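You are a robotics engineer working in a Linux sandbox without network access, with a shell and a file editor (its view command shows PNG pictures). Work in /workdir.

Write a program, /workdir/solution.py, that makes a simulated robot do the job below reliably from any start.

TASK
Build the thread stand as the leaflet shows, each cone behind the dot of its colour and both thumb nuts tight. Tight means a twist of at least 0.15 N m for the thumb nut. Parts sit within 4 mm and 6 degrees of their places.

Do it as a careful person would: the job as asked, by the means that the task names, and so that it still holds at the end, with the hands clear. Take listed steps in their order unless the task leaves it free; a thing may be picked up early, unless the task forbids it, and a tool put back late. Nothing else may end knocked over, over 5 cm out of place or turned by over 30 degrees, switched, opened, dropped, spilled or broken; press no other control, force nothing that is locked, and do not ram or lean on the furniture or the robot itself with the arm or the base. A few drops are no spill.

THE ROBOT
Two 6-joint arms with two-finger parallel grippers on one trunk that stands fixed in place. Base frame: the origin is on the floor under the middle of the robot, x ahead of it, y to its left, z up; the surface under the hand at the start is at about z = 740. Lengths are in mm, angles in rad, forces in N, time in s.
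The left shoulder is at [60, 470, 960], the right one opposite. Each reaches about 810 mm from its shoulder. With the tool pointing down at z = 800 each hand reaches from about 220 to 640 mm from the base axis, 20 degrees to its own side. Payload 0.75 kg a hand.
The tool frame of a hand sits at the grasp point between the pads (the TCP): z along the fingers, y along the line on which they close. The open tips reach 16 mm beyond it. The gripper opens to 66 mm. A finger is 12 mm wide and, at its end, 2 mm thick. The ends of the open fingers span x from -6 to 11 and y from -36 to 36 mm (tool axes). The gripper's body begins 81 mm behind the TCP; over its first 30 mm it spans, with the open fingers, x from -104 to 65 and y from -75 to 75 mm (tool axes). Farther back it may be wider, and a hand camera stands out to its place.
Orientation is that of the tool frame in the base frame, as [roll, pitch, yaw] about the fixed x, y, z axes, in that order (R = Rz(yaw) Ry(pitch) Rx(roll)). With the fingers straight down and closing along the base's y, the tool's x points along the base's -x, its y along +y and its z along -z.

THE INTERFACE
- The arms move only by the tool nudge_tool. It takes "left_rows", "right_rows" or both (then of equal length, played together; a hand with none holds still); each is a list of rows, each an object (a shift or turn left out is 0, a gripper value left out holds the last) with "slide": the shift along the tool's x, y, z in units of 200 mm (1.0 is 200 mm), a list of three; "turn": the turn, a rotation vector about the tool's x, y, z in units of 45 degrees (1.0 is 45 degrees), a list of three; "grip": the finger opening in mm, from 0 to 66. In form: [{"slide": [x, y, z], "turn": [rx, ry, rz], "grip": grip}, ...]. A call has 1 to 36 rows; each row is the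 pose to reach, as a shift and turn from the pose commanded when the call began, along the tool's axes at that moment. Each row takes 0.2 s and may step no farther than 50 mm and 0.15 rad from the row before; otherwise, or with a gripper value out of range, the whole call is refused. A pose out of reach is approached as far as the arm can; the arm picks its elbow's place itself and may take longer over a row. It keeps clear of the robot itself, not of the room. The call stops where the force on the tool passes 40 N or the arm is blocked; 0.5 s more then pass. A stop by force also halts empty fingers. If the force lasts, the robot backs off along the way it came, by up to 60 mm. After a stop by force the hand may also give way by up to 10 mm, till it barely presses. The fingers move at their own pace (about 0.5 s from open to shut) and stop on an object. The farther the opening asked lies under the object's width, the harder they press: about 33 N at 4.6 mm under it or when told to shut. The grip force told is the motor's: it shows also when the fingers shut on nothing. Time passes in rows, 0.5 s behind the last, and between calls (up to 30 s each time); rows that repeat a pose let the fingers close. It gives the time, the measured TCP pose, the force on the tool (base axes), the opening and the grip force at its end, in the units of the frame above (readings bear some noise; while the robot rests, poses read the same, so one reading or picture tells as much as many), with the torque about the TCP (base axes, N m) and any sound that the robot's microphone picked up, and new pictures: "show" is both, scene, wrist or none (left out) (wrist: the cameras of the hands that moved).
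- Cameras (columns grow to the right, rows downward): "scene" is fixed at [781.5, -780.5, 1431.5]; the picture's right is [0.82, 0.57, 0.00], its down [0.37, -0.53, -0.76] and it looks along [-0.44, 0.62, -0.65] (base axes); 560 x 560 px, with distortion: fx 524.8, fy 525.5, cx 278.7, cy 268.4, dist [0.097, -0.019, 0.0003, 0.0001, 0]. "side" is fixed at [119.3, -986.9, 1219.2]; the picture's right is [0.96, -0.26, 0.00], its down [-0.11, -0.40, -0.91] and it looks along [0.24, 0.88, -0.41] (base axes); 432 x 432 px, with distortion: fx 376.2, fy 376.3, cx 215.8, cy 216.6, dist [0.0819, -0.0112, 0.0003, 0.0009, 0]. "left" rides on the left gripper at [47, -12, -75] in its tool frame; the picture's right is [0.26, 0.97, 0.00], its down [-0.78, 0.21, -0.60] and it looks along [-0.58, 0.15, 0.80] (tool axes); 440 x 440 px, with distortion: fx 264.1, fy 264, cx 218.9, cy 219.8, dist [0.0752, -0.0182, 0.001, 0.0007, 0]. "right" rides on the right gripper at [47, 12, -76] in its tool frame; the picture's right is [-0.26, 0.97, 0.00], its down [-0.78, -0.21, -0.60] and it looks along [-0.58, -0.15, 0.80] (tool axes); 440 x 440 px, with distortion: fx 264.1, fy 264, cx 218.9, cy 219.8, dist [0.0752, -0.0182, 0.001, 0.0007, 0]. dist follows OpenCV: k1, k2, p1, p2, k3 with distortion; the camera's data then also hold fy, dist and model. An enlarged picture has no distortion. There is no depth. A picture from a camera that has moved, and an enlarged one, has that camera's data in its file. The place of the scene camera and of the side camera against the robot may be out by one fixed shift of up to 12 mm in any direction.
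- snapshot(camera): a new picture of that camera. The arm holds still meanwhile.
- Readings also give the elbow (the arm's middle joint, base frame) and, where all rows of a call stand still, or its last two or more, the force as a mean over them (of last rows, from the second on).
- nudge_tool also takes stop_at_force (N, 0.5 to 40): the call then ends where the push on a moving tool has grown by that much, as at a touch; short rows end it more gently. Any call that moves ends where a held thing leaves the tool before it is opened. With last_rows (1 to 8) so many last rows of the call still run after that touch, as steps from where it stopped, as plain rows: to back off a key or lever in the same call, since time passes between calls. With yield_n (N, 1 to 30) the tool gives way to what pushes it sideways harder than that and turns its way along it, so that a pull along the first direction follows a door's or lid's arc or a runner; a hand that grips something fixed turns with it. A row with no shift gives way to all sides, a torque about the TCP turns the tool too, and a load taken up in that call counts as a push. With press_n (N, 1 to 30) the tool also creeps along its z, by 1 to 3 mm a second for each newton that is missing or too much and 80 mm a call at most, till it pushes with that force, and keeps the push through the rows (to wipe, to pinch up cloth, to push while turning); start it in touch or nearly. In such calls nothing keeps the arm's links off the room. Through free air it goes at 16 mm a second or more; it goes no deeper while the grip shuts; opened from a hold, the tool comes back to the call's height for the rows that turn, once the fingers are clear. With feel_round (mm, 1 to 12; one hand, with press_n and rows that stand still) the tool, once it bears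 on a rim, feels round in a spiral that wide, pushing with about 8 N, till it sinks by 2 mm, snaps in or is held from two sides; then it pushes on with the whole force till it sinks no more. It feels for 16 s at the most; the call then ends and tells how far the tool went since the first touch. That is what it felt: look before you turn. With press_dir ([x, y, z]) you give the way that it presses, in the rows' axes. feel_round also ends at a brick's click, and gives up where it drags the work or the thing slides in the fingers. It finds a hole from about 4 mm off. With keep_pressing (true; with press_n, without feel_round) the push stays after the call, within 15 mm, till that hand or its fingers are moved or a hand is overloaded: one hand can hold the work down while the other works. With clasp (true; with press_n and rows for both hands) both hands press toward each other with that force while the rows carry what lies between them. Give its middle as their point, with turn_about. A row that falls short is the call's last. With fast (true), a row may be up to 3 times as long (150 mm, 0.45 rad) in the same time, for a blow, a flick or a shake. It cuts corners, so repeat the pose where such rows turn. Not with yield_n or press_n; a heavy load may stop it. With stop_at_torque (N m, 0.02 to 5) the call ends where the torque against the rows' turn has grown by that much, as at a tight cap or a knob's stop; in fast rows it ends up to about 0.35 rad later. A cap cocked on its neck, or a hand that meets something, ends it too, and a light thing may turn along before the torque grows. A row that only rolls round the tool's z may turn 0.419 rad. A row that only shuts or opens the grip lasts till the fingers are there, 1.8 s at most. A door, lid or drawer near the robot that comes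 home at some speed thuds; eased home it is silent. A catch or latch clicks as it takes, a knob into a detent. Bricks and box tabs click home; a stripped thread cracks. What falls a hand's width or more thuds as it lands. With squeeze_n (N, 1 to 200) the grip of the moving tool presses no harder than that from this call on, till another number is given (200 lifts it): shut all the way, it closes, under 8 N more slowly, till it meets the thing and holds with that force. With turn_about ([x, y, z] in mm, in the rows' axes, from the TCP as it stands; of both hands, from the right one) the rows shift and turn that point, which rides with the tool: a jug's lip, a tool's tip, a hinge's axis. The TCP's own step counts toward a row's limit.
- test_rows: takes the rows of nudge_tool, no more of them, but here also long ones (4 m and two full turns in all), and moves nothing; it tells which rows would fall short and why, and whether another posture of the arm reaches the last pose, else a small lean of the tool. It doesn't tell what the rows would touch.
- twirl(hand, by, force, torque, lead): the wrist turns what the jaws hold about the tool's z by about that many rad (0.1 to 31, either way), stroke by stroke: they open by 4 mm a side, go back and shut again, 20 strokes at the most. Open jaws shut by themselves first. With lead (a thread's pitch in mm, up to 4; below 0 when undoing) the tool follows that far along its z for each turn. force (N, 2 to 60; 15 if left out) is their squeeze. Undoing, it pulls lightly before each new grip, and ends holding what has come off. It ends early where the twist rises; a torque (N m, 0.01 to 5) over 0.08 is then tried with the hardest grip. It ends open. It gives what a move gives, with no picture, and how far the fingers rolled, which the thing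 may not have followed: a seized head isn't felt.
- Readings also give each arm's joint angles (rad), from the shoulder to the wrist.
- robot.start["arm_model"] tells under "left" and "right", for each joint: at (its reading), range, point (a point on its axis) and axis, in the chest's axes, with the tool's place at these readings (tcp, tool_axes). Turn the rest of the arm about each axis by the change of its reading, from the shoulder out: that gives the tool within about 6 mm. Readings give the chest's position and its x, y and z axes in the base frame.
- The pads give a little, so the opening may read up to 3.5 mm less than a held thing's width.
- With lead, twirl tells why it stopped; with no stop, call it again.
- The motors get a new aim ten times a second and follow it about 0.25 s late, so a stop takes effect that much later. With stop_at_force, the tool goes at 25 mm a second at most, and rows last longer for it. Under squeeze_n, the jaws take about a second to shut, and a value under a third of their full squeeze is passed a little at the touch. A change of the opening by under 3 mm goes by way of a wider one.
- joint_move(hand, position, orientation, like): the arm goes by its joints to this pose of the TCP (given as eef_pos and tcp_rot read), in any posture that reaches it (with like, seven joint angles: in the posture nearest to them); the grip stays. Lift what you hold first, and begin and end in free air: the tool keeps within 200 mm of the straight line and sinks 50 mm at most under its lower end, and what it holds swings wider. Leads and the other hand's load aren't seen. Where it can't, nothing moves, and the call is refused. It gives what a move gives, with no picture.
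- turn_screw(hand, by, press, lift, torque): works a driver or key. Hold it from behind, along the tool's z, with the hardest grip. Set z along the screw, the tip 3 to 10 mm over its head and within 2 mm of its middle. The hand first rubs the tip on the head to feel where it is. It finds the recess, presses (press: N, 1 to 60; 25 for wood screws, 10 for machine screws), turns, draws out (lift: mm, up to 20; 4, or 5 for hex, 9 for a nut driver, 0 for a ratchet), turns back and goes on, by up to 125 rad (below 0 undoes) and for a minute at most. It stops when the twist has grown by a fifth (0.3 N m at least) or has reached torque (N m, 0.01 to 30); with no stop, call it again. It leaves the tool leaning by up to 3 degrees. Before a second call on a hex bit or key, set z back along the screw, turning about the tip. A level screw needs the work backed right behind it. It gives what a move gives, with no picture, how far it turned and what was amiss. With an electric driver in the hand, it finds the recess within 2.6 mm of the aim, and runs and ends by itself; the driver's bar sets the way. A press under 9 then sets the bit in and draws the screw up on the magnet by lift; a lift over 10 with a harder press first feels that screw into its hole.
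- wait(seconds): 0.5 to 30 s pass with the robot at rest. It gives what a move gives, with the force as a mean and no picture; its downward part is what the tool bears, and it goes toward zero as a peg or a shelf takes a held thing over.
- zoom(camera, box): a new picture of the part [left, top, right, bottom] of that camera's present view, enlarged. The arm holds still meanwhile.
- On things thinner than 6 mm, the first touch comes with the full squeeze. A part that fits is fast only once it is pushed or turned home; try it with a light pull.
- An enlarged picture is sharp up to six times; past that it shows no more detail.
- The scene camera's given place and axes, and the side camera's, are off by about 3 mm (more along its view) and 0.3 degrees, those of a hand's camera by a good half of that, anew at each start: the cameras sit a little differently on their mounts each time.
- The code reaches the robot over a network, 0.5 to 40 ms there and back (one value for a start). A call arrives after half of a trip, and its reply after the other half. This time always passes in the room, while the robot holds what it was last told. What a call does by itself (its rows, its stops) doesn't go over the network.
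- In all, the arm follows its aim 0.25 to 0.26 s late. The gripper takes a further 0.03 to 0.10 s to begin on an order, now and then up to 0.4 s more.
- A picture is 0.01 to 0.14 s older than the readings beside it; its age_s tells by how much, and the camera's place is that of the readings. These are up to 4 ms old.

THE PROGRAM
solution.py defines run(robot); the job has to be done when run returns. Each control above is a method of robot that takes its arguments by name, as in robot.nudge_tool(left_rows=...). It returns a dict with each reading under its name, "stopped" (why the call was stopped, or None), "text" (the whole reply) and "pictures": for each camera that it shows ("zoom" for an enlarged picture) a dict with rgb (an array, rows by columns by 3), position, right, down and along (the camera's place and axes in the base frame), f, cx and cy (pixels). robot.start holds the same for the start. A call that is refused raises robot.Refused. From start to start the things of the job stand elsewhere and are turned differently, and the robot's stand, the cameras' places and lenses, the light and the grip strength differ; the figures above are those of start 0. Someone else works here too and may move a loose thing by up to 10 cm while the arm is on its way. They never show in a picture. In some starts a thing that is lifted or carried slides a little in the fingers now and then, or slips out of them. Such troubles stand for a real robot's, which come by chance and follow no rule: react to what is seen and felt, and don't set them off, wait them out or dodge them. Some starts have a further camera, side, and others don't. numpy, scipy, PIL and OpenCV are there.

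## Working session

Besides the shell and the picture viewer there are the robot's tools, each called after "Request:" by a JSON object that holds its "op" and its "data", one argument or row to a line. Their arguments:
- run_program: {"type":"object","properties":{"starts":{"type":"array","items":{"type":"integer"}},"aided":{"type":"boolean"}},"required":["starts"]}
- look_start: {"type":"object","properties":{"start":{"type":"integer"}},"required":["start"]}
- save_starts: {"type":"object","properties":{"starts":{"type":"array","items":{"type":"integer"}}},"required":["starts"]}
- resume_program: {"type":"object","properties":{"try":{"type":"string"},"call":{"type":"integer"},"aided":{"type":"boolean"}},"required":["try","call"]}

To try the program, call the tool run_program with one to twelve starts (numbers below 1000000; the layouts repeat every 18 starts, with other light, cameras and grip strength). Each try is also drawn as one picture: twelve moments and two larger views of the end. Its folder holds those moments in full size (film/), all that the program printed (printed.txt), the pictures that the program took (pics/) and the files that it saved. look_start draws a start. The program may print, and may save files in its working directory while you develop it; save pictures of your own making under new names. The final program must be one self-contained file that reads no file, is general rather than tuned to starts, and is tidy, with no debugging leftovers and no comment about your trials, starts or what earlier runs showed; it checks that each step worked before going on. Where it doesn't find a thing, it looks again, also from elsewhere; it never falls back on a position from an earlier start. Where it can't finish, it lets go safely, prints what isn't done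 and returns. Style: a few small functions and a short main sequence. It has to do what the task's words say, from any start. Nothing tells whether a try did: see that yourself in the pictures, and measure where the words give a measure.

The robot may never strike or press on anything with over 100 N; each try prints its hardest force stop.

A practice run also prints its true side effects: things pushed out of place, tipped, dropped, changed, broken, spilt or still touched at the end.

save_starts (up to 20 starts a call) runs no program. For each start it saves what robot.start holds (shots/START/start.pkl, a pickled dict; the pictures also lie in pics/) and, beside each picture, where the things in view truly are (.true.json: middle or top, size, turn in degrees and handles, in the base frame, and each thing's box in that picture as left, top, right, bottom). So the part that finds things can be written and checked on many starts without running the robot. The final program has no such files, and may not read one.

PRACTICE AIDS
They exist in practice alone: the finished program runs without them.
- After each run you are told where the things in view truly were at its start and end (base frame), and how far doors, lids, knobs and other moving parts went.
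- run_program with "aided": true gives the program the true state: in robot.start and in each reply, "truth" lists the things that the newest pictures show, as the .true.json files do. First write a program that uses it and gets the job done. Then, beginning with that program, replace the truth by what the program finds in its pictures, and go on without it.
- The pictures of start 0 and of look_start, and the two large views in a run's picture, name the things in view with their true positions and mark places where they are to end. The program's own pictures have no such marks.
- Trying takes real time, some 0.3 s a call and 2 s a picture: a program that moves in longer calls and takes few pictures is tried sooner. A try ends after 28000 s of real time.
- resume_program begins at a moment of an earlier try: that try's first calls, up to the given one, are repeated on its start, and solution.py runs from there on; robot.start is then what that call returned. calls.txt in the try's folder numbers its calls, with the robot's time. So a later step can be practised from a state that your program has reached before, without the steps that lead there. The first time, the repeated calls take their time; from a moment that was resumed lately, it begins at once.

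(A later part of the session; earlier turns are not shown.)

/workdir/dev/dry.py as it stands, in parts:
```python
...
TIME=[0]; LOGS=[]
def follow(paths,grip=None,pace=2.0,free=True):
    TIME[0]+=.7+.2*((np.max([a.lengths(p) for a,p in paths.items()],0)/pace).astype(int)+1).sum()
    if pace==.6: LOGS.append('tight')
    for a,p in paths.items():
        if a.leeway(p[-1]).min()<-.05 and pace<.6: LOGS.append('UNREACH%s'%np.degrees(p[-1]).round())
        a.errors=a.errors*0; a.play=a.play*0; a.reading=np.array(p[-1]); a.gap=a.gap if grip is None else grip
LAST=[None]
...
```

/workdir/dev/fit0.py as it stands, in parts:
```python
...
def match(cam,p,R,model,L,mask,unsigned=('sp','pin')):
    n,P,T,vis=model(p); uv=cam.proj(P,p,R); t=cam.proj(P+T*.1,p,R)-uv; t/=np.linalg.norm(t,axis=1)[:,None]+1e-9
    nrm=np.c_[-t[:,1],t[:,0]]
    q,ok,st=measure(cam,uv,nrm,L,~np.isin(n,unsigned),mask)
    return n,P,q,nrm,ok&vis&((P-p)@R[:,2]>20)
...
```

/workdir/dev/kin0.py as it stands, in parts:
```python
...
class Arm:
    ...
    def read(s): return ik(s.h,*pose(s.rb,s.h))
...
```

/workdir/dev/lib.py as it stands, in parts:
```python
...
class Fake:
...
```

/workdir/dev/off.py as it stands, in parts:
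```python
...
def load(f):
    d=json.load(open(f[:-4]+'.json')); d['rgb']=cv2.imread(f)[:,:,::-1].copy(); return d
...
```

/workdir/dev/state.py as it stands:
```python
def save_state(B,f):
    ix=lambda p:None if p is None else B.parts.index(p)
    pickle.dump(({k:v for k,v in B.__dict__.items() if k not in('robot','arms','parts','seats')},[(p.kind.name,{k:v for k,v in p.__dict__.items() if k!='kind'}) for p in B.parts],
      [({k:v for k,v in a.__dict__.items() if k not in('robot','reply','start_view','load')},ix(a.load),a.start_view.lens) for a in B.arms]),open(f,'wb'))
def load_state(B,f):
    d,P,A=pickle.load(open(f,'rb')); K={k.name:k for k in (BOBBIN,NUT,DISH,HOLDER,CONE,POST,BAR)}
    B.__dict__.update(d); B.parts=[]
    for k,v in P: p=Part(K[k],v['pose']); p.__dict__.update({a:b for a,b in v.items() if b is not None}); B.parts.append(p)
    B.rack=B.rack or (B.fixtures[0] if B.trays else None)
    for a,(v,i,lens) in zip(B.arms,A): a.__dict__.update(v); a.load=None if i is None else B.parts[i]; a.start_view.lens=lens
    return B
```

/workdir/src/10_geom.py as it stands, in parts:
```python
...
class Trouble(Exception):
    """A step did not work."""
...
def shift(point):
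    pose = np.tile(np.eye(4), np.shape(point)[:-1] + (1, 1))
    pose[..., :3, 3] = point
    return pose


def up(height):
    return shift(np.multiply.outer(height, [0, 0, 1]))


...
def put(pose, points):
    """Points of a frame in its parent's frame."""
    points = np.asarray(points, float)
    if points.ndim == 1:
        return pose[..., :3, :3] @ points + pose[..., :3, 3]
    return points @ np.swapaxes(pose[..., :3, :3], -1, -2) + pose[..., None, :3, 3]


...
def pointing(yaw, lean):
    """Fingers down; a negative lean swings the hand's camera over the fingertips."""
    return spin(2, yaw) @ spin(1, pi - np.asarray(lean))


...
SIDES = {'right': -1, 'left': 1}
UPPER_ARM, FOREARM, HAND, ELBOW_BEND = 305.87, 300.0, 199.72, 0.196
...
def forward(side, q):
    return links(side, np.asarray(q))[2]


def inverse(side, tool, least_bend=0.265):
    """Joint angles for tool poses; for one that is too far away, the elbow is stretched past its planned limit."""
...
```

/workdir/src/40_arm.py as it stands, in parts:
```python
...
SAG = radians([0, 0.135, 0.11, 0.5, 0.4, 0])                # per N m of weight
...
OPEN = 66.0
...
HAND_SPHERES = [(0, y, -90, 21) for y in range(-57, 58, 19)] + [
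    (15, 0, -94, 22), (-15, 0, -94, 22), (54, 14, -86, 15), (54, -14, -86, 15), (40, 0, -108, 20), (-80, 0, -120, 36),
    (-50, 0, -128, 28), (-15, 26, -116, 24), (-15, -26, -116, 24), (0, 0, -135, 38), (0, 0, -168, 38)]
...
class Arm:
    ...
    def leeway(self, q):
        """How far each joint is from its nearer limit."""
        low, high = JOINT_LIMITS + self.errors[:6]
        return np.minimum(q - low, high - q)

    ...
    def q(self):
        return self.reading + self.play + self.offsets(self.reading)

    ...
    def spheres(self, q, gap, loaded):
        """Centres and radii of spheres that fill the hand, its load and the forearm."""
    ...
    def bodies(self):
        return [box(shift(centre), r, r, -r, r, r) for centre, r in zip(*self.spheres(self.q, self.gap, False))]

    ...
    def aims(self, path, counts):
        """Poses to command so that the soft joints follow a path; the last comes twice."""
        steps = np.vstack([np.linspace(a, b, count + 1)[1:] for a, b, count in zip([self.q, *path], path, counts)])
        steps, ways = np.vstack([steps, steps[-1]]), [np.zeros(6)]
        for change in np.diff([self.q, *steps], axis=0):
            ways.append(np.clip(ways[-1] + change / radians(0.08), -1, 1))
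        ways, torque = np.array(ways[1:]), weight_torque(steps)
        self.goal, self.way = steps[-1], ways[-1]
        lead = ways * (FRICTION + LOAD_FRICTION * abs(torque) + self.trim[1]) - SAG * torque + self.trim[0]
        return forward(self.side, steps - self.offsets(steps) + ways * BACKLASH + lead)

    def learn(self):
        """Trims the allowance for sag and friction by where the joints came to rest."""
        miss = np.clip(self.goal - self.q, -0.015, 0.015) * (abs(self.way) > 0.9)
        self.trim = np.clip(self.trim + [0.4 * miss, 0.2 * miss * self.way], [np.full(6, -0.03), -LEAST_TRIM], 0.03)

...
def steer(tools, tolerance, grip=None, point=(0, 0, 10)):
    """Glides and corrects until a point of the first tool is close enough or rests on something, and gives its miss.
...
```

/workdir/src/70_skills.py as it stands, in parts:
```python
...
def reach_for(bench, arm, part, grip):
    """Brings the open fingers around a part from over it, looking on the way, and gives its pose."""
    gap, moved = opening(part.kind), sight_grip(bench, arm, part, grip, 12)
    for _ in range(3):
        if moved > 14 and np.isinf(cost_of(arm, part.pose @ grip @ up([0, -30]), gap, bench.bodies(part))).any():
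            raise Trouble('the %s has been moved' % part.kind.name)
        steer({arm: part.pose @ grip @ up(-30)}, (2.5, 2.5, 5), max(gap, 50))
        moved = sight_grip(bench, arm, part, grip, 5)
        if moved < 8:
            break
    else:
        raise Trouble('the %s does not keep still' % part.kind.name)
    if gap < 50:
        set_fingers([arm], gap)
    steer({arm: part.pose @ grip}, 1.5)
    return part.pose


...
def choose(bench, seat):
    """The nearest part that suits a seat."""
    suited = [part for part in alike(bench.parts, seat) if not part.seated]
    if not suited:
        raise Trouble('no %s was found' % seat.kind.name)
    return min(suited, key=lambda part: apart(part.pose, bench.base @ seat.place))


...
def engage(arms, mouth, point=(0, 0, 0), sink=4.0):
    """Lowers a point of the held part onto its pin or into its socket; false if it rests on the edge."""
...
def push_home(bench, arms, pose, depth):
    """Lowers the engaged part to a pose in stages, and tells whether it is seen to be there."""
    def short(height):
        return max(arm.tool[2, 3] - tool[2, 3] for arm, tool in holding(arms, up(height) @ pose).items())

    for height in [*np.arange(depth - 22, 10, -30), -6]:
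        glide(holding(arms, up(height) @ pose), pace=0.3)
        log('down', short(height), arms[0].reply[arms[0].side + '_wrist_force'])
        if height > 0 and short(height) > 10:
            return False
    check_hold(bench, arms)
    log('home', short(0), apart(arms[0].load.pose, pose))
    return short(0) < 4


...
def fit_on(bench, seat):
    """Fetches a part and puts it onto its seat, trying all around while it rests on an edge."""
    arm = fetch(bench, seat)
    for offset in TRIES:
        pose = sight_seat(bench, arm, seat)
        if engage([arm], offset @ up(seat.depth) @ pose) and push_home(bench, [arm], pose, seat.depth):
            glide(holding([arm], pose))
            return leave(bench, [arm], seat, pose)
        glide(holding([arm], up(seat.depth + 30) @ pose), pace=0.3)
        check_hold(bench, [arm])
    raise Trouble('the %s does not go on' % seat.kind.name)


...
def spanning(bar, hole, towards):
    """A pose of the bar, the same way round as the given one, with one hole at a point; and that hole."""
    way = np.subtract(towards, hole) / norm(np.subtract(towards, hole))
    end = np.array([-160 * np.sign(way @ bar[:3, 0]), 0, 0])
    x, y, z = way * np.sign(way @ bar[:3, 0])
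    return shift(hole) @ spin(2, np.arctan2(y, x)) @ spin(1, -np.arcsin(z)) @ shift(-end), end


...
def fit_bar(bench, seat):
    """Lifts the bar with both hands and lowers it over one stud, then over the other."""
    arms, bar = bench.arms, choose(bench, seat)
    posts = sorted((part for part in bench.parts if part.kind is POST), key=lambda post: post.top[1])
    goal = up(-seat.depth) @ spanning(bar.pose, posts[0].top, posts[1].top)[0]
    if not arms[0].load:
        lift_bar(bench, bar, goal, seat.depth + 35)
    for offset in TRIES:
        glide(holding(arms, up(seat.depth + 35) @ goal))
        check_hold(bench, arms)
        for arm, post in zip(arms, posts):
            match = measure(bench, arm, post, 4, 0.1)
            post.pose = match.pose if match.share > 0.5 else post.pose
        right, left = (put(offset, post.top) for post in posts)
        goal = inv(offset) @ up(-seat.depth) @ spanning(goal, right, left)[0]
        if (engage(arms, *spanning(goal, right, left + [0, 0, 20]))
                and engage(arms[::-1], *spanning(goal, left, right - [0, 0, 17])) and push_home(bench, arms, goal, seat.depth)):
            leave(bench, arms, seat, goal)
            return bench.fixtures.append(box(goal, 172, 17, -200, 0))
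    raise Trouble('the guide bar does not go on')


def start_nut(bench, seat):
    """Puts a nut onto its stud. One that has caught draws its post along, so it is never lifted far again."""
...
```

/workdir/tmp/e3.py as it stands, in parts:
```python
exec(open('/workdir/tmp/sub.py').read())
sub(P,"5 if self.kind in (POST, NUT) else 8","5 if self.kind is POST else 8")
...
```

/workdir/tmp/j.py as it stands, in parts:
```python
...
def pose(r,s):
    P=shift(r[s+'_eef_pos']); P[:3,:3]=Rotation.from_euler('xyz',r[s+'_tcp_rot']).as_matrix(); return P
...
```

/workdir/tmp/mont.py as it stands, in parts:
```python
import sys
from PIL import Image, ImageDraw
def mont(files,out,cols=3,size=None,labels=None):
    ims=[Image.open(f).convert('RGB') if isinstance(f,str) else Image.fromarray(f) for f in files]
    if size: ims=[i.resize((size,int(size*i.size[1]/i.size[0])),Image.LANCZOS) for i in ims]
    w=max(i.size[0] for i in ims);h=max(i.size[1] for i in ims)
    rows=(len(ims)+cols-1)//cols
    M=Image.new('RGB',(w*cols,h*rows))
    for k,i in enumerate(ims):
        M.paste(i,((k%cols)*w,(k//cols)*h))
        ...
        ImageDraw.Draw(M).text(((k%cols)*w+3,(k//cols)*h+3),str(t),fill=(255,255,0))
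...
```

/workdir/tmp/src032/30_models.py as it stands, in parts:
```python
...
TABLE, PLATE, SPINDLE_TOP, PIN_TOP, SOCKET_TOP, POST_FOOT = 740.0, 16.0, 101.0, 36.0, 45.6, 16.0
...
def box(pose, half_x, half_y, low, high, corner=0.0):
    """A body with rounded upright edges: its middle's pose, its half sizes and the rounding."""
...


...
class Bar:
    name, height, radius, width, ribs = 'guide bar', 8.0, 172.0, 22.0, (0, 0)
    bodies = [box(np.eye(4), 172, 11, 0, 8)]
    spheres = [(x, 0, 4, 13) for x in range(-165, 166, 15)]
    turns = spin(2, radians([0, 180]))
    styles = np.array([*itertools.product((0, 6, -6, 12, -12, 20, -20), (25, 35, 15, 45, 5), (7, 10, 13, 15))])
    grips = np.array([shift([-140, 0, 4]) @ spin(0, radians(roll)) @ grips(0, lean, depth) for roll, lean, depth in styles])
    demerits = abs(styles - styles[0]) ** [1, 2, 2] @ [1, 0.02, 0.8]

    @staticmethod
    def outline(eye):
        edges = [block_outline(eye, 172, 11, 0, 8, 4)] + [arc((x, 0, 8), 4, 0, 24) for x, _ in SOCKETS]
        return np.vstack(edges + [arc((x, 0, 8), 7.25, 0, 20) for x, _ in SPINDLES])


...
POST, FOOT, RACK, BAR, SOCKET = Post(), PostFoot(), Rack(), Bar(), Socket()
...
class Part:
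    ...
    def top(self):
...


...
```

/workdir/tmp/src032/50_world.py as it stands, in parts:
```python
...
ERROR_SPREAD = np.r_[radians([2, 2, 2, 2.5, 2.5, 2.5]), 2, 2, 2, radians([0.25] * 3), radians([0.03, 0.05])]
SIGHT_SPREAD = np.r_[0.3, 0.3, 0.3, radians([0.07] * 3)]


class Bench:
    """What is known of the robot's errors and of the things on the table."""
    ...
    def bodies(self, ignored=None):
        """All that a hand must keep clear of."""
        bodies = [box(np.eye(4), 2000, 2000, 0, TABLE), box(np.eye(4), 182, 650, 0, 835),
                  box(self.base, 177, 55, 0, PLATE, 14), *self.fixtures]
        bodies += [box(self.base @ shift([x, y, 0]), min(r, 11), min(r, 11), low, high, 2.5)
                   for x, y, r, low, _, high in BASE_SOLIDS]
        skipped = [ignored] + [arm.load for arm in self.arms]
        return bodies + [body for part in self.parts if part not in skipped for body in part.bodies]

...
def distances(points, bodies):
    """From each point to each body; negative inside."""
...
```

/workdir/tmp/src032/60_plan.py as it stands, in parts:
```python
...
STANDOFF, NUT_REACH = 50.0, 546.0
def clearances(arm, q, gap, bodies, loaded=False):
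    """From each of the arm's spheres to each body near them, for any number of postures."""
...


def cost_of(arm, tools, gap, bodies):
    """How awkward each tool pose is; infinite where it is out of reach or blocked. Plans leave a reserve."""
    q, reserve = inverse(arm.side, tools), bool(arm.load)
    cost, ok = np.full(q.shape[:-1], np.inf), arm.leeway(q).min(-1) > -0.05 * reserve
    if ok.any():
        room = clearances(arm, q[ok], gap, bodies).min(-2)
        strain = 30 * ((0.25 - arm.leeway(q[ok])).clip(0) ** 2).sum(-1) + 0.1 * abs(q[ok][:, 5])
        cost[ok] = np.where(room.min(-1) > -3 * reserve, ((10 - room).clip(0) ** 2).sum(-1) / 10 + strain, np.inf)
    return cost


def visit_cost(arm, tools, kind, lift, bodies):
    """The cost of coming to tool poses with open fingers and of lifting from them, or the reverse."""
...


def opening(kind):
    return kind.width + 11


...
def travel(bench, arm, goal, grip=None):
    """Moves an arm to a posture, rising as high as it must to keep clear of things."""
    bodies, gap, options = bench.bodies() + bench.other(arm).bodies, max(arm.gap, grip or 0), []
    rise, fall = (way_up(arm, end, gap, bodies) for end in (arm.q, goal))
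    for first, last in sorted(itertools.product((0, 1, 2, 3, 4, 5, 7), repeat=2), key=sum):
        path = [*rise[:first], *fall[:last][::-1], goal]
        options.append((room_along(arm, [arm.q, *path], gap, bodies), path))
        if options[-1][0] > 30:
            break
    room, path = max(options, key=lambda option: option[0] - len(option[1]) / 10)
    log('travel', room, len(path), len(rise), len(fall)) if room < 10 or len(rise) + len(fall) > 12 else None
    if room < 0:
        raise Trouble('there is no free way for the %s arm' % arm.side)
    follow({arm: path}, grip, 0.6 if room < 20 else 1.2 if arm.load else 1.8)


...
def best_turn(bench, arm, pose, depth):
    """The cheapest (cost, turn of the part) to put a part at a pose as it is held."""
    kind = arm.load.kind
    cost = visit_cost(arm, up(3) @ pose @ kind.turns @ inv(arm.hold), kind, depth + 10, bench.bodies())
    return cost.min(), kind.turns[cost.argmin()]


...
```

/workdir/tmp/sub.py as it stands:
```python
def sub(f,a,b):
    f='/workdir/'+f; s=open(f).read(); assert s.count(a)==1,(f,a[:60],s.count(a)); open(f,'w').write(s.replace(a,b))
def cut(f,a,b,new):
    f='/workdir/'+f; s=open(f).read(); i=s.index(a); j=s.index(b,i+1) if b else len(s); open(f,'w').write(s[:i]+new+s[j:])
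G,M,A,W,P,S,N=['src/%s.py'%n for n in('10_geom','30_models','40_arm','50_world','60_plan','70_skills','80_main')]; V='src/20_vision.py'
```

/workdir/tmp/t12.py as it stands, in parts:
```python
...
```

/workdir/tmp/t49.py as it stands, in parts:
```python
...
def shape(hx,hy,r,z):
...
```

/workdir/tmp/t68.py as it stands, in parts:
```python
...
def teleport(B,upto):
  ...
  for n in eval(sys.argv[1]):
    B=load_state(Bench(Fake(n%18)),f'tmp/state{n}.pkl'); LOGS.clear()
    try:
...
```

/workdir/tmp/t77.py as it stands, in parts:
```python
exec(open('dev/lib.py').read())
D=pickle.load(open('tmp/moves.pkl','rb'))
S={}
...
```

```bash
cd /workdir && cat > tmp/e.py <<'E'
exec(open('/workdir/tmp/sub.py').read())
sub(A,"[np.full(6, -0.03), -LEAST_TRIM], 0.03)","[[-0.03], [-0.004]], [[0.03], [0.008]])")
sub(A,"abs(torque) + self.trim[1]) - SAG","abs(torque) + self.trim[1]).clip(0) - SAG")
sub(P,"""    follow({arm: path}, grip, 0.6""","""    arm.trim = arm.trim * [[0.5], [0.8]]
    follow({arm: path}, grip, 0.6""")
sub(W,"box(np.eye(4), 2000, 2000, 0, TABLE), box(np.eye(4), 182, 650, 0, 835),\n                  box(self.base, 177, 55, 0, PLATE, 14), *self.fixtures]","box(np.eye(4), 2000, 2000, 0, TABLE), TRUNK, box(self.base, 177, 55, 0, PLATE, 14), *self.fixtures]")
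sub(W,"radians([0.07] * 3)]\n","radians([0.07] * 3)]\nTRUNK = box(np.eye(4), 182, 650, 0, 835)\n")
sub(P,"""        room = clearances(arm, q[ok], gap, bodies).min(-2)
""","""        guarded = clearances(arm, q[ok] - arm.errors[:6], gap, [TRUNK])    # the robot judges by its readings
        room = np.c_[clearances(arm, q[ok], gap, bodies).min(-2), 2 * guarded.min(-2)]
""")
sub(S,"""    steer({arm: part.pose @ grip}, 1.5)
""","""    if steer({arm: part.pose @ grip}, 1.5) > 7:
        raise Trouble('the fingers do not get round the %s' % part.kind.name)
""")
sub(M,"(0, 6, -6, 12, -12, 20, -20)","(0, 6, -6, 12, -12, 16, -16, 20, -20)")
sub(M,"abs(styles - styles[0]) ** [1, 2, 2] @ [1, 0.02, 0.8]","(styles - styles[0]) ** 2 @ [0.1, 0.02, 0.8]")
E
python3 tmp/e.py; sed -i 's/def follow(paths,grip=None,pace=2.0,free=True):/def follow(paths,grip,pace):/; s/a.reading=np.array(p\[-1\]);/a.reading=a.goal=np.array(p[-1]); a.way=np.zeros(6);/' dev/dry.py
cat > tmp/t78.py <<'E'
__name__='x'; exec(open('tmp/t68.py').read())
for n in eval(sys.argv[1]):
    if not os.path.exists(f'tmp/state{n}.pkl'): continue
    B=load_state(Bench(Fake(n%18)),f'tmp/state{n}.pkl'); LOGS.clear(); seat=teleport(B,BAR)[0]; bar=choose(B,seat)
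    posts = sorted((part for part in B.parts if part.kind is POST), key=lambda post: post.top[1]); goal=up(-20)@spanning(bar.pose,posts[0].top,posts[1].top)[0]; out=[]
    for arm in B.arms:
        ch=BAR.turns[int(bar.pose[1,0]*SIDES[arm.side]>0)]@BAR.grips; bd=B.bodies(bar)
        c=visit_cost(arm,bar.pose@ch,BAR,45,bd)+BAR.demerits+visit_cost(arm,goal@ch,BAR,55,bd); k=c.argmin(); q=inverse(arm.side,bar.pose@ch[k])
        out.append('%s %s %.0f room %.0f/%.0f by roll %s'%(arm.side[0],BAR.styles[k],c[k],clearances(arm,q,33,[TRUNK]).min(),clearances(arm,q-arm.errors[:6],33,[TRUNK]).min(),[round(min(999,c[abs(BAR.styles[:,0])==r].min())) for r in (0,6,12,16,20)]))
    print(n,n%18,bar.pose[0,3].round(),' | '.join(out),flush=True)
E
for n in 144 153 171 157 142; do c=$(grep -m1 "=== seat" runs/032_start$n/out.txt | cut -d' ' -f1); (python3 dev/replay.py 032_start$n $c; cp runs/032_start$n/state$c.pkl tmp/state$n.pkl) & [ $n = 153 -o $n = 157 ] && wait; done; wait; python3 tmp/t78.py 36,54,144,45,135,153,171,51,141,34,70,142,157
```

```text
36 0 215.0 r [16  5 10] 53 room 1/3 by roll [999, 999, 999, 53, 53] | l [-12  15   7] 25 room 4/3 by roll [999, 999, 25, 32, 45]
54 0 214.0 r [16  5 10] 54 room 0/3 by roll [999, 999, 999, 54, 54] | l [-12  15   7] 28 room 3/2 by roll [999, 999, 28, 32, 45]
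144 0 213.0 r [20 15  7] 56 room 1/4 by roll [999, 999, 999, 73, 56] | l [-12  15   7] 31 room 2/2 by roll [999, 999, 31, 33, 46]
45 9 232.0 r [ 6 15  7] 8 room 10/12 by roll [12, 8, 18, 30, 45] | l [-12  15   7] 22 room 7/3 by roll [999, 27, 22, 31, 45]
135 9 231.0 r [ 6 15  7] 8 room 10/12 by roll [12, 8, 18, 30, 45] | l [-12   5   7] 25 room 8/6 by roll [999, 33, 25, 31, 46]
153 9 231.0 r [ 6 15  7] 8 room 9/13 by roll [12, 8, 18, 30, 45] | l [-12   5   7] 25 room 7/6 by roll [999, 35, 25, 31, 46]
171 9 231.0 r [ 6 15  7] 8 room 9/12 by roll [12, 8, 18, 30, 45] | l [-12   5   7] 25 room 8/5 by roll [999, 36, 25, 31, 46]
51 15 237.0 r [16 15  7] 36 room 4/4 by roll [999, 999, 43, 36, 48] | l [ 0 25  7] 4 room 6/12 by roll [4, 6, 18, 30, 45]
141 15 236.0 r [16 15  7] 40 room 3/2 by roll [999, 999, 87, 40, 48] | l [ 0 15  7] 5 room 8/12 by roll [5, 6, 18, 30, 45]
34 16 234.0 r [ 6 25  7] 6 room 11/11 by roll [7, 6, 18, 30, 45] | l [-12  15   7] 26 room 3/6 by roll [999, 999, 26, 32, 46]
70 16 235.0 r [ 6 25  7] 6 room 12/12 by roll [7, 6, 18, 30, 45] | l [-12  15   7] 25 room 3/6 by roll [999, 80, 25, 32, 46]
142 16 233.0 r [ 6 25  7] 6 room 10/10 by roll [8, 6, 18, 30, 45] | l [-12  15   7] 28 room 2/5 by roll [999, 999, 28, 33, 46]
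157 13 280.0 r [ 0 25  7] 3 room 23/28 by roll [3, 6, 17, 29, 46] | l [ 0 25  7] 3 room 24/19 by roll [3, 6, 18, 31, 47]
```

```bash
cd /workdir && cat > tmp/e.py <<'E'
exec(open('/workdir/tmp/sub.py').read())
sub(P,"2 * guarded.min(-2)","guarded.min(-2)")
sub(M,"@ [0.1, 0.02, 0.8]","@ [0.15, 0.02, 0.8]")
E
python3 tmp/e.py; python3 tmp/t78.py 36,54,144,135,141,142; python3 tmp/t68.py 157,131,135,137,139,49,47,45
```

```text
36 0 215.0 r [16  5 10] 69 room 1/3 by roll [999, 999, 999, 69, 77] | l [-12  15   7] 36 room 4/3 by roll [999, 999, 36, 45, 66]
54 0 214.0 r [16  5 10] 70 room 0/3 by roll [999, 999, 999, 70, 77] | l [-12  15   7] 39 room 3/2 by roll [999, 999, 39, 46, 66]
144 0 213.0 r [20  5  7] 79 room 3/6 by roll [999, 999, 999, 89, 79] | l [-12  15   7] 42 room 2/2 by roll [999, 999, 42, 47, 67]
135 9 231.0 r [ 6 15  7] 10 room 10/12 by roll [14, 10, 25, 42, 65] | l [-12   5   7] 34 room 8/6 by roll [999, 39, 34, 46, 67]
141 15 236.0 r [16 15  7] 56 room 3/2 by roll [999, 999, 97, 56, 70] | l [ 0 15  7] 5 room 8/12 by roll [5, 8, 25, 42, 65]
142 16 233.0 r [ 6 25  7] 8 room 10/10 by roll [11, 8, 25, 42, 65] | l [-12   5   7] 38 room 3/6 by roll [999, 999, 38, 46, 66]
157 13 | r_[_250._-192.__746.]_14 d_10_l_-40 | d_1_r_0
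131 5 | r_[346.___0._740.]_7 tight d_3_l_0 | d_5_r_10
135 9 | d_9_r_-40 | d_3_r_0
137 11 | r_[298._-24._740.]_17 tight d_8_l_20 | d_3_r_0
139 13 | r_[_250._-192.__746.]_14 d_10_l_-40 | d_1_r_0
49 13 | r_[_250._-192.__746.]_14 d_10_l_-40 | d_2_r_0
47 11 | r_[_250._-192.__746.]_14 d_10_l_-40 tight | d_3_r_0
45 9 | d_9_r_-40 | d_3_r_0
```

```bash
cd /workdir && cat > tmp/t79.py <<'E'
exec(open('dev/lib.py').read())
D=pickle.load(open('tmp/moves.pkl','rb')); B=Bench(Fake(0)); R=[]
for d in D:
    if d['aim'][0,3]<300 and d['aim'][2,3]<830:
        a=B.arms[d['s']=='left']; c,r=a.spheres(d['qa'],d['gap'],False); x=distances(c,[TRUNK])[:,0]-r; k=x.argmin()
        if x[k]<12: R.append((d['run'],d['i'],d['s'][0],d['oor'],round(float(x[k]),1),int(k),np.round(x[[14,15,16,17]]).tolist(),np.round(x[-5:].min()),put(d['aim'],[0,0,-HAND]).round().tolist()))
seen=set()
for r in R:
    if r[3] or (r[0],r[2],r[1]//15) not in seen: print(*r)
    seen.add((r[0],r[2],r[1]//15))
print(list(enumerate(HAND_SPHERES)))
E
python3 tmp/t79.py
```

```text
031_start131 775 r True -1.2 6 [38.0, 80.0, 51.0, 75.0] 101.0 [233.0, -136.0, 964.0]
031_start131 778 r True -5.2 6 [34.0, 77.0, 48.0, 71.0] 96.0 [233.0, -132.0, 959.0]
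031_start131 780 r False -7.3 6 [33.0, 76.0, 46.0, 68.0] 93.0 [233.0, -130.0, 956.0]
031_start131 904 r False 6.5 6 [46.0, 86.0, 58.0, 82.0] 108.0 [239.0, -135.0, 969.0]
031_start131 907 r True 2.5 6 [41.0, 82.0, 54.0, 78.0] 105.0 [237.0, -136.0, 966.0]
031_start131 916 r False 0.8 6 [39.0, 81.0, 53.0, 77.0] 103.0 [237.0, -137.0, 965.0]
031_start135 665 l False 6.1 41 [109.0, 87.0, 96.0, 126.0] 155.0 [268.0, 221.0, 1008.0]
031_start135 675 l False 8.5 47 [100.0, 76.0, 85.0, 114.0] 144.0 [265.0, 216.0, 997.0]
031_start137 613 r False 7.1 6 [43.0, 80.0, 56.0, 82.0] 109.0 [246.0, -133.0, 967.0]
031_start140 192 r False 7.8 6 [33.0, 63.0, 53.0, 79.0] 107.0 [241.0, -268.0, 967.0]
031_start140 694 l False 11.6 41 [111.0, 88.0, 95.0, 124.0] 152.0 [255.0, 238.0, 1011.0]
031_start140 699 r False 10.8 6 [47.0, 84.0, 59.0, 85.0] 111.0 [252.0, -165.0, 967.0]
031_start140 706 r False 6.9 6 [43.0, 80.0, 55.0, 80.0] 107.0 [251.0, -169.0, 963.0]
031_start141 586 r False 9.2 52 [54.0, 86.0, 64.0, 91.0] 119.0 [286.0, -88.0, 953.0]
031_start141 594 l False 10.8 0 [92.0, 50.0, 66.0, 89.0] 114.0 [261.0, 307.0, 966.0]
032_start142 847 l False 8.8 41 [112.0, 92.0, 97.0, 126.0] 155.0 [268.0, 223.0, 1008.0]
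032_start142 852 r False 5.4 6 [43.0, 83.0, 59.0, 83.0] 110.0 [246.0, -182.0, 968.0]
032_start142 855 l False 11.9 47 [102.0, 78.0, 85.0, 113.0] 141.0 [268.0, 215.0, 993.0]
032_start142 860 r False 9.7 6 [48.0, 88.0, 63.0, 88.0] 114.0 [248.0, -183.0, 972.0]
032_start144 692 r False 6.7 22 [96.0, 116.0, 106.0, 137.0] 167.0 [299.0, -157.0, 1004.0]
032_start144 693 l False 10.6 47 [109.0, 83.0, 91.0, 119.0] 146.0 [293.0, 255.0, 982.0]
032_start144 705 l False 10.6 0 [85.0, 48.0, 60.0, 85.0] 111.0 [300.0, 234.0, 925.0]
032_start144 709 r False 11.7 52 [53.0, 83.0, 66.0, 95.0] 125.0 [294.0, -151.0, 954.0]
032_start144 850 r False 2.2 6 [34.0, 75.0, 36.0, 54.0] 78.0 [219.0, -13.0, 945.0]
032_start144 855 r False -0.7 6 [25.0, 67.0, 25.0, 41.0] 64.0 [217.0, -16.0, 931.0]
032_start145 661 r False 9.3 6 [47.0, 85.0, 60.0, 85.0] 112.0 [245.0, -125.0, 971.0]
032_start147 733 r False 10.3 52 [63.0, 95.0, 75.0, 103.0] 131.0 [237.0, -124.0, 995.0]
032_start147 736 r False 2.5 6 [40.0, 79.0, 54.0, 79.0] 106.0 [239.0, -114.0, 967.0]
032_start153 629 l False 4.7 41 [108.0, 86.0, 95.0, 125.0] 154.0 [268.0, 220.0, 1007.0]
032_start153 636 l False 8.7 47 [98.0, 74.0, 83.0, 113.0] 142.0 [272.0, 212.0, 991.0]
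032_start155 593 r False 10.7 46 [83.0, 109.0, 92.0, 121.0] 150.0 [248.0, -148.0, 1011.0]
032_start155 600 r False 6.7 6 [42.0, 78.0, 54.0, 80.0] 108.0 [244.0, -132.0, 967.0]
032_start157 682 r False 6.5 9 [49.0, 81.0, 52.0, 76.0] 103.0 [246.0, -191.0, 960.0]
032_start157 687 l False 8.7 52 [49.0, 93.0, 70.0, 92.0] 113.0 [273.0, -41.0, 956.0]
032_start157 692 l True -15.1 6 [10.0, 59.0, 31.0, 48.0] 68.0 [233.0, -67.0, 928.0]
032_start157 693 l True -18.9 6 [4.0, 54.0, 25.0, 43.0] 63.0 [229.0, -69.0, 924.0]
032_start157 694 l True -22.9 6 [-2.0, 49.0, 19.0, 37.0] 57.0 [224.0, -70.0, 920.0]
032_start157 695 l True -28.4 6 [-8.0, 43.0, 12.0, 30.0] 50.0 [219.0, -71.0, 915.0]
032_start157 696 l True -32.8 6 [-14.0, 38.0, 5.0, 23.0] 45.0 [214.0, -72.0, 911.0]
032_start157 697 l True -32.3 6 [-19.0, 33.0, 2.0, 21.0] 43.0 [209.0, -74.0, 911.0]
032_start157 805 r False 9.1 6 [49.0, 87.0, 59.0, 84.0] 111.0 [256.0, -199.0, 964.0]
032_start157 813 r False 9.4 6 [49.0, 88.0, 59.0, 83.0] 109.0 [255.0, -196.0, 963.0]
032_start157 824 l False -1.6 6 [34.0, 83.0, 52.0, 70.0] 90.0 [269.0, -77.0, 929.0]
032_start157 825 l False -1.6 6 [34.0, 83.0, 52.0, 70.0] 90.0 [269.0, -77.0, 929.0]
032_start171 670 l False 5.2 41 [109.0, 87.0, 95.0, 125.0] 155.0 [268.0, 220.0, 1007.0]
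032_start171 677 l False 5.6 53 [95.0, 70.0, 80.0, 109.0] 138.0 [267.0, 215.0, 989.0]
[(0, (0, -57, -90, 21)), (1, (0, -38, -90, 21)), (2, (0, -19, -90, 21)), (3, (0, 0, -90, 21)), (4, (0, 19, -90, 21)), (5, (0, 38, -90, 21)), (6, (0, 57, -90, 21)), (7, (15, 0, -94, 22)), (8, (-15, 0, -94, 22)), (9, (54, 14, -86, 15)), (10, (54, -14, -86, 15)), (11, (40, 0, -108, 20)), (12, (-80, 0, -120, 36)), (13, (-50, 0, -128, 28)), (14, (-15, 26, -116, 24)), (15, (-15, -26, -116, 24)), (16, (0, 0, -135, 38)), (17, (0, 0, -168, 38))]
```

```bash
cd /workdir && python3 - <<'E'
s=open('dev/dry.py').read()
s=s.replace("a.errors=a.errors*0; a.play=a.play*0; a.reading=a.goal=np.array(p[-1]);","a.errors[12:]=0; a.play=a.play*0; a.goal=np.array(p[-1]); a.reading=a.goal-a.errors[:6];")
open('dev/dry.py','w').write(s)
E
cat > tmp/t80.py <<'E'
__name__='x'; exec(open('tmp/t68.py').read())
ST=[int(os.path.basename(f)[5:-4]) for f in glob.glob('tmp/state*.pkl')]; ST=[n for n in ST if n>=23]
ERR=[[a[0]['errors'] for a in pickle.load(open(f'tmp/state{n}.pkl','rb'))[2]] for n in ST]; ERR=np.array([e for e in ERR if len(e[0])==14]).reshape(-1,14)
if len(sys.argv)>2: print(np.degrees(ERR[:,:6]).std(0),np.degrees(abs(ERR[:,:6])).max(0))
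rng=np.random.default_rng(1)
for n in eval(sys.argv[1]):
  for k in range(4):
    B=load_state(Bench(Fake(n%18)),f'tmp/state{n}.pkl'); LOGS.clear()
    if k:
        for a in B.arms:
            q=inverse(a.side,shift([240,-150,765])@pointing(0,0)); x=[forward(a.side,q-e[:6])[0,3]+.5*forward(a.side,q-e[:6])[2,3] for e in ERR]; a.errors=ERR[np.argsort(x)[k-1]].copy()
    try:
        seats=teleport(B,BAR); fit_bar(B,seats[0]); LOGS[:]=[l for l in LOGS if l!='tight']
        for seat in seats[1:]: LOGS.append('|'); start_nut(B,seat)
    except Trouble as e: LOGS.append('!!!!'+str(e))
    print(n,n%18,k,' '.join(' '.join(l.split()).replace(' ','_') for l in LOGS),flush=True)
E
(python3 tmp/t80.py 157,131,135,137 1 > tmp/o1.txt &  python3 tmp/t80.py 144,147,141,142 > tmp/o2.txt; wait); cat tmp/o1.txt tmp/o2.txt
```

```text
[1.03 0.33 0.33 2.4  1.28 2.  ] [3.02 0.68 0.83 5.98 3.4  5.04]
157 13 0 p_r_[_0_25_7]_3 p_l_[_0_25_7]_3 | r_[_298._-192._746.]_34 tight d_17_l_-40 tight | d_1_r_0
157 13 1 p_r_[_0_15_7]_4 p_l_[_0_25_7]_3 | r_[_298._-192._746.]_14 tight d_12_l_-40 | d_1_r_0
157 13 2 p_r_[_0_15_7]_4 p_l_[_0_25_7]_3 | r_[_298._-192._746.]_14 tight d_17_l_-40 tight | d_1_r_0
157 13 3 p_r_[_0_25_7]_3 p_l_[_0_25_7]_3 | r_[_250._-192._746.]_14 r_[_250._-192._746.]_14 r_[_250._-192._746.]_14 r_[_250._-192._746.]_14 !!!!the_thumb_nut_is_out_of_reach
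131 5 0 p_r_[_6_15_7]_10 p_l_[_0_25_7]_3 | tight r_[346._0._740.]_7 tight d_3_l_0 | d_5_r_10
131 5 1 p_r_[_6_15_7]_12 p_l_[_0_25_7]_3 | tight r_[346._0._740.]_7 tight d_3_l_0 | d_5_r_10
131 5 2 p_r_[_6_15_7]_12 p_l_[_0_25_7]_3 | tight r_[346._0._740.]_7 tight d_3_l_0 | d_5_r_10
131 5 3 p_r_[_6_25_7]_8 p_l_[_0_25_7]_3 | tight r_[346._0._740.]_7 tight d_3_l_0 | d_5_r_10
135 9 0 p_r_[_6_15_7]_10 p_l_[-12_5_7]_34 | d_9_r_-40 | d_3_r_0
135 9 1 p_r_[6_5_7]_20 p_l_[-16_15_7]_49 | d_9_r_-40 | d_3_r_0
135 9 2 p_r_[6_5_7]_19 p_l_[-12_15_7]_29 | d_9_r_-40 | d_3_r_0
135 9 3 p_r_[_6_15_7]_10 p_l_[-12_5_10]_48 | d_9_r_-40 | d_3_r_0
137 11 0 p_r_[_6_15_7]_14 p_l_[_0_25_7]_3 | r_[310._48._740.]_17 tight d_6_l_-10 | d_3_r_0
137 11 1 p_r_[6_5_7]_18 p_l_[_0_25_7]_3 | r_[310._48._740.]_18 tight d_7_l_-10 | d_3_r_0
137 11 2 p_r_[6_5_7]_18 p_l_[_0_25_7]_3 | r_[310._48._740.]_20 tight d_8_l_-10 | d_3_r_0
137 11 3 p_r_[_6_15_7]_11 p_l_[_0_25_7]_3 | r_[310._48._740.]_18 d_7_l_-10 | d_3_r_0
144 0 0 p_r_[20_5_7]_79 p_l_[-12_15_7]_42 | r_[286._48._740.]_7 d_3_l_0 | d_1_r_0
144 0 1 !!!!the_guide_bar_is_out_of_reach
144 0 2 !!!!the_guide_bar_is_out_of_reach
144 0 3 p_r_[20_5_13]_112 p_l_[-20_15_7]_79 | r_[286._48._740.]_7 d_3_l_0 | d_1_r_0Traceback (most recent call last):
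  File "/workdir/tmp/t80.py", line 8, in <module>
    B=load_state(Bench(Fake(n%18)),f'tmp/state{n}.pkl'); LOGS.clear()
  File "<string>", line 6, in load_state
FileNotFoundError: [Errno 2] No such file or directory: 'tmp/state147.pkl'
```

```bash
cd /workdir && cat > tmp/e.py <<'E'
exec(open('/workdir/tmp/sub.py').read())
cut(P,"        guarded = clearances","    return cost\n","""        q = q[ok]
        room = clearances(arm, q, gap, bodies).min(-2)
        as_read = clearances(arm, q - arm.errors[:6], gap, [TRUNK]).min(-2)     # the robot's own guard goes by this
        squeeze = ((10 - np.c_[room, as_read]).clip(0) ** 2).sum(-1) / 10
        strain = 30 * ((0.25 - arm.leeway(q)).clip(0) ** 2).sum(-1) + 0.1 * abs(q[:, 5])
        cost[ok] = np.where(room.min(-1) > -3 * reserve, squeeze + strain, np.inf)
""")
E
python3 tmp/e.py; (python3 tmp/t80.py 157,139,47 > tmp/o1.txt &  python3 tmp/t80.py 144,141,142 > tmp/o2.txt; wait); cat tmp/o1.txt tmp/o2.txt
```

```text
157 13 0 p_r_[_0_25_7]_3 p_l_[_0_25_7]_3 | r_[_298._-192._746.]_34 tight d_17_l_-40 tight | d_1_r_0
157 13 1 p_r_[_0_15_7]_4 p_l_[_0_25_7]_3 | r_[_298._-192._746.]_14 tight d_12_l_-40 | d_1_r_0
157 13 2 p_r_[_0_15_7]_4 p_l_[_0_25_7]_3 | r_[_298._-192._746.]_14 tight d_17_l_-40 tight | d_1_r_0
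157 13 3 p_r_[_0_25_7]_3 p_l_[_0_25_7]_3 | r_[_250._-192._746.]_14 r_[_250._-192._746.]_14 d_32_l_-40 | d_1_r_0
139 13 0 p_r_[_0_25_7]_3 p_l_[_0_25_7]_3 | r_[_250._-192._746.]_15 r_[_250._-192._746.]_15 d_33_l_-40 | d_1_r_0
139 13 1 p_r_[_0_15_7]_4 p_l_[_0_25_7]_3 | r_[_298._-192._746.]_14 tight d_12_l_-40 | d_1_r_0
139 13 2 p_r_[_0_15_7]_4 p_l_[_0_25_7]_3 | r_[_298._-192._746.]_14 tight d_16_l_-40 tight tight | d_1_r_0
139 13 3 p_r_[_0_25_7]_3 p_l_[_0_25_7]_3 | r_[_250._-192._746.]_14 r_[_250._-192._746.]_14 d_32_l_-40 | d_1_r_0
47 11 0 p_r_[_6_15_7]_15 p_l_[_0_25_7]_3 | r_[_250._-192._746.]_15 d_9_l_-40 tight | d_3_r_0
47 11 1 p_r_[6_5_7]_18 p_l_[_0_25_7]_3 | r_[_250._-192._746.]_15 d_13_l_-40 tight | d_3_r_0
47 11 2 p_r_[6_5_7]_17 p_l_[_0_25_7]_3 | r_[_250._-192._746.]_15 d_19_l_-40 tight | d_3_r_0
47 11 3 p_r_[_6_15_7]_10 p_l_[_0_25_7]_3 | r_[_250._-192._746.]_14 r_[_250._-192._746.]_14 r_[_250._-192._746.]_14 d_33_l_-40 tight | d_3_r_0
144 0 0 p_r_[20_5_7]_79 p_l_[-12_15_7]_42 | r_[286._48._740.]_7 d_3_l_0 | d_1_r_0
144 0 1 p_r_[20_5_10]_145 p_l_[-16_15_10]_68 | r_[286._48._740.]_7 d_3_l_0 | d_1_r_0
144 0 2 p_r_[20_5_10]_144 p_l_[-12_15_7]_47 | r_[286._48._740.]_7 d_3_l_0 | d_1_r_0
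144 0 3 p_r_[20_5_10]_95 p_l_[-16_5_7]_70 | r_[286._48._740.]_7 d_3_l_0 | d_1_r_0
141 15 0 p_r_[16_15_7]_56 p_l_[_0_15_7]_5 | r_[286._-48._740.]_8 tight d_3_l_0 tight tight tight | d_2_r_10
141 15 1 p_r_[20_15_10]_146 p_l_[_0_15_7]_6 | r_[286._-48._740.]_8 tight d_3_l_0 tight tight tight | d_2_r_10
141 15 2 p_r_[20_15_10]_143 p_l_[_0_15_7]_6 | r_[286._-48._740.]_8 tight d_3_l_0 tight tight tight | d_2_r_10
141 15 3 p_r_[16_15_7]_70 p_l_[_0_15_7]_7 | r_[286._-48._740.]_8 tight d_3_l_0 tight tight tight | d_2_r_10
142 16 0 p_r_[_6_25_7]_8 p_l_[-12_5_7]_38 | r_[310._0._740.]_7 tight d_3_l_0 tight tight | d_1_r_0
142 16 1 p_r_[_6_15_7]_11 p_l_[-16_5_7]_65 | r_[310._0._740.]_7 tight d_3_l_0 tight tight | d_1_r_0
142 16 2 p_r_[_6_15_7]_11 p_l_[-12_5_7]_46 | r_[310._0._740.]_7 tight d_3_l_0 tight tight | d_1_r_0
142 16 3 p_r_[_6_25_7]_8 p_l_[-16_5_7]_65 | r_[310._0._740.]_7 tight d_3_l_0 tight tight | d_1_r_0
```

```bash
cd /workdir && cat > tmp/e.py <<'E'
exec(open('/workdir/tmp/sub.py').read())
cut(P,"def cost_of(","def opening(",'''def cost_of(arm, tools, gap, bodies, lenient=False):
    """How awkward each tool pose is; infinite where it is out of reach or blocked."""
    q = inverse(arm.side, tools)
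    cost, ok = np.full(q.shape[:-1], np.inf), arm.leeway(q).min(-1) > -0.05 * lenient
    if ok.any():
        q = q[ok]
        room = clearances(arm, q, gap, bodies).min(-2)
        as_read = clearances(arm, q - arm.errors[:6], gap, [TRUNK]).min(-2)     # the robot's own guard goes by this
        squeeze = ((10 - np.c_[room, as_read]).clip(0) ** 2).sum(-1) / 10
        strain = 30 * ((0.25 - arm.leeway(q)).clip(0) ** 2).sum(-1) + 0.1 * abs(q[:, 5])
        cost[ok] = np.where(room.min(-1) > -3 * lenient, squeeze + strain, np.inf)
    return cost


def visit_cost(arm, tools, kind, lift, bodies, lenient=False):
    """The cost of coming to tool poses with open fingers and of lifting from them, or the reverse."""
    gap, cost = opening(kind), partial(cost_of, arm, bodies=bodies, lenient=lenient)
    on_the_way = cost(tools @ up(-STANDOFF / 2), gap) + cost(tools @ up(-STANDOFF), OPEN) + cost(up(lift) @ tools, gap)
    return cost(tools, gap) + on_the_way / 2


''')
sub(P,"kind, depth + 10, bench.bodies())","kind, depth + 10, bench.bodies(), lenient=True)")
E
python3 tmp/e.py; (python3 tmp/t80.py 157,139,47 > tmp/o1.txt &  python3 tmp/t80.py 49,137,135 > tmp/o2.txt; wait); cat tmp/o1.txt tmp/o2.txt | sed 's/p_r.*p_l[^|]*//'
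```

```text
157 13 0 | r_[_298._-192._746.]_34 tight d_17_l_-40 tight | d_1_r_0
157 13 1 | r_[_298._-192._746.]_25 tight d_12_l_-40 | d_1_r_0
157 13 2 | r_[_298._-192._746.]_34 tight d_17_l_-40 tight | d_1_r_0
157 13 3 | r_[_298._-192._746.]_34 tight d_17_l_-40 tight | d_1_r_0
139 13 0 | r_[_298._-192._746.]_33 tight d_16_l_-40 tight tight | d_1_r_0
139 13 1 | r_[_298._-192._746.]_25 tight d_12_l_-40 | d_1_r_0
139 13 2 | r_[_298._-192._746.]_33 tight d_16_l_-40 tight tight | d_1_r_0
139 13 3 | r_[_298._-192._746.]_33 tight d_16_l_-40 tight tight | d_1_r_0
47 11 0 | r_[_250._-192._746.]_19 d_9_l_-40 tight | d_3_r_0
47 11 1 | r_[310._48._740.]_19 tight d_7_l_-10 | d_3_r_0
47 11 2 | r_[310._48._740.]_21 tight d_8_l_-10 | d_3_r_0
47 11 3 | r_[310._48._740.]_19 d_7_l_-10 | d_3_r_0
49 13 0 | r_[_298._-192._746.]_32 tight d_16_l_-40 tight tight | d_2_r_0
49 13 1 | r_[_298._-192._746.]_25 tight d_12_l_-40 | d_2_r_0
49 13 2 | r_[_298._-192._746.]_31 tight d_15_l_-40 tight tight | d_2_r_0
49 13 3 | r_[_298._-192._746.]_31 tight d_16_l_-40 tight tight | d_2_r_0
137 11 0 | r_[310._48._740.]_17 tight d_6_l_-10 | d_3_r_0
137 11 1 | r_[310._48._740.]_18 tight d_7_l_-10 | d_3_r_0
137 11 2 | r_[310._48._740.]_20 tight d_8_l_-10 | d_3_r_0
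137 11 3 | r_[310._48._740.]_18 d_7_l_-10 | d_3_r_0
135 9 0 | d_9_r_-40 | d_3_r_0
135 9 1 | d_9_r_-40 | d_3_r_0
135 9 2 | d_9_r_-40 | d_3_r_0
135 9 3 | d_9_r_-40 | d_3_r_0
```

```bash
cd /workdir && for f in runs/02[5-9]*/out.txt runs/03*/out.txt; do sed -n '/seat guide bar/,/seat thumb/p' $f | grep "measure post" | awk -v f=${f:5:12} '{print $6,$7,f}'; done | sort -n | head -12 | tr '\n' ';'; cat > tmp/e.py <<'E'
exec(open('/workdir/tmp/sub.py').read())
sub(S,"in stages, and tells whether it is seen to be there.","in stages, and gives how far above it that ends.")
sub(S,"""short(height) > 10:
            return False""","""short(height) > 10:
            return short(0)""")
sub(S,"return short(0) < 4","return short(0)")
sub(S,"push_home(bench, [arm], pose, seat.depth):","push_home(bench, [arm], pose, seat.depth) < 4:")
sub(S,"""        if (engage(arms, *spanning(goal, right, left + [0, 0, 20]))
                and engage(arms[::-1], *spanning(goal, left, right - [0, 0, 17])) and push_home(bench, arms, goal, seat.depth)):
""","""        if (engage(arms, *spanning(goal, right, left + [0, 0, 20]))
                and engage(arms[::-1], *spanning(goal, left, right - [0, 0, 17]))
                and push_home(bench, arms, goal, seat.depth) < seat.depth - 5):
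""")
sub(S,"""            post.pose = match.pose if""","""            if match.share < 0.25:
                raise Trouble('a post is not in its socket')
            post.pose = match.pose if""")
E
python3 tmp/e.py; ls sv | grep -v state | tr '\n' ' '; cat dev/surveys.py
```

```text
0.18 20 032_start144;0.19 20 032_start144;0.57 51 029_start95/;0.60 56 025_start38/;0.60 56 031_start131;0.61 52 026_start49/;0.61 54 026_start49/;0.62 60 032_start147;0.63 42 026_start49/;0.63 54 026_start49/;0.63 58 028_start80/;0.63 59 026_start49/;030_108_0135.pkl 030_108_0243.pkl 030_108_0522.pkl 030_108_0698.pkl 030_108_0797.pkl 030_108_0893.pkl 030_109_0135.pkl 030_109_0295.pkl 030_109_0743.pkl 030_109_0884.pkl 030_109_0992.pkl 030_109_1251.pkl 030_109_1347.pkl 030_109_1519.pkl 030_109_1685.pkl 030_110_0135.pkl 030_110_0475.pkl 030_110_0611.pkl 030_110_0836.pkl 030_110_0932.pkl 030_110_1028.pkl 030_110_1148.pkl 030_110_1345.pkl 030_110_1441.pkl 030_110_1537.pkl 032_151_0135.pkl 032_151_0276.pkl 032_151_0372.pkl 032_151_0468.pkl 032_151_0564.pkl # usage: surveys.py run -> sv/RUN_k.pkl (views by file name, truth) + sv/RUN_k.state for every look_around after the first
import sys
sys.argv=[sys.argv[0],sys.argv[1],'999999']
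src=open('/workdir/dev/replay.py').read()
exec(src[:src.index('run(Replay())')])
LASTF=[None]; rgb0=rgb
def rgb(f): LASTF[0]=f; return rgb0(f)
vi=View.__init__
def vi2(s,p): vi(s,p); s.file=LASTF[0]
View.__init__=vi2
NN=[0]; WIDE=[None]; nb=Bench.note_bar; nr=Bench.note_round_parts; RP=Replay()
def pack(V): return [dict(v.__dict__,image=None,covered=cv2.imencode('.png',v.covered)[1]) for v in V]
def nb2(s,v): WIDE[0]=v; nb(s,v)
def nr2(s,v):
    T={}
    for e in OLD[max(RP.i-92,0):RP.i+1]:
        for t in e[2].get('truth') or []: T[(t['name'],*t['centre'])]=t
    f='/workdir/sv/%s_%04d'%(sys.argv[1].replace('start',''),RP.i)
    pickle.dump((pack(WIDE[0]),pack(v),list(T.values())),open(f+'.pkl','wb')); save_state(s,f+'.state'); nr(s,v)
Bench.note_bar=nb2; Bench.note_round_parts=nr2
run(RP)
```

```bash
cd /workdir && (python3 tmp/t12.py 130,131,132,133,134,135,136,137,138 > tmp/o1.txt & python3 tmp/t12.py 139,140,141,142,144,35,55,38,39 > tmp/o2.txt; wait); cat tmp/o1.txt tmp/o2.txt | sed 's/tight/t/g; s/p[lr][^ ]*//g' | tr -s ' ' | cut -c1-170; free -m | head -2; df -h /workdir | tail -1
```

```text
130 453 24 r[406.0.756.]16 r[406.0.756.]16 t t r[346.0.740.]8 t t
131 452 30 pull r[346.0.740.]14 t r[346.0.740.]13 t t t r[346.0.740.]7 t
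132 455 33 r[322.0.740.]23 pull r[334.0.740.]13 r[334.0.740.]13 t t t r[322.0.740.]7
133 477 26 r[358.0.740.]24 pull r[394.24.756.]14 r[394.24.756.]14 r[322.-216.746.]14 t r[298.-144.746.]10
134 483 28 r[430.-72.756.]20 r[466.-264.746.]10 r[382.72.740.]3 r[382.168.740.]0 t r[382.0.740.]12 t t
135 389 21 t t t t
136 444 28 r[370.-168.746.]0 pull r[322.-168.746.]21 r[322.-168.746.]30 t t r[334.0.740.]7 t
137 408 21 r[346.0.756.]14 t t r[310.48.740.]17 t
138 455 29 r[322.0.740.]24 r[322.-24.740.]13 r[322.-24.740.]13 t t r[322.0.740.]7 t
139 443 24 r[358.0.756.]16 r[358.0.756.]15 t r[298.-192.746.]33 t t t
140 483 27 r[298.0.740.]23 r[370.72.756.]15 r[262.-264.746.]9 r[298.48.740.]0 r[298.120.740.]0 t t r[298.0.740.]7
141 439 25 r[298.0.740.]23 r[298.0.740.]13 t r[286.-48.740.]8 t t t t
142 425 26 r[310.0.740.]13 t t r[310.0.740.]7 t t t
144 408 27 t r[334.-48.756.]15 t r[286.48.740.]7
35 461 26 r[370.0.756.]23 pull r[382.48.756.]14 r[382.48.756.]14 t r[298.-144.746.]10 t t
55 460 27 r[322.0.740.]24 r[334.0.740.]13 r[334.0.740.]13 r[370.-216.746.]14 t r[334.0.740.]7 UNREACH[46.46.26.0.108.-1.]
38 444 27 t r[346.24.740.]13 r[346.24.740.]13 t t r[346.0.740.]7 t
39 454 28 r[334.0.740.]23 r[334.0.740.]13 r[334.0.740.]13 t t r[334.0.740.]8 t
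               total        used        free      shared  buff/cache   available
Mem:            3984         470        2999          13         811        3514
/dev/vda        252G   20G   62G  24% /
```

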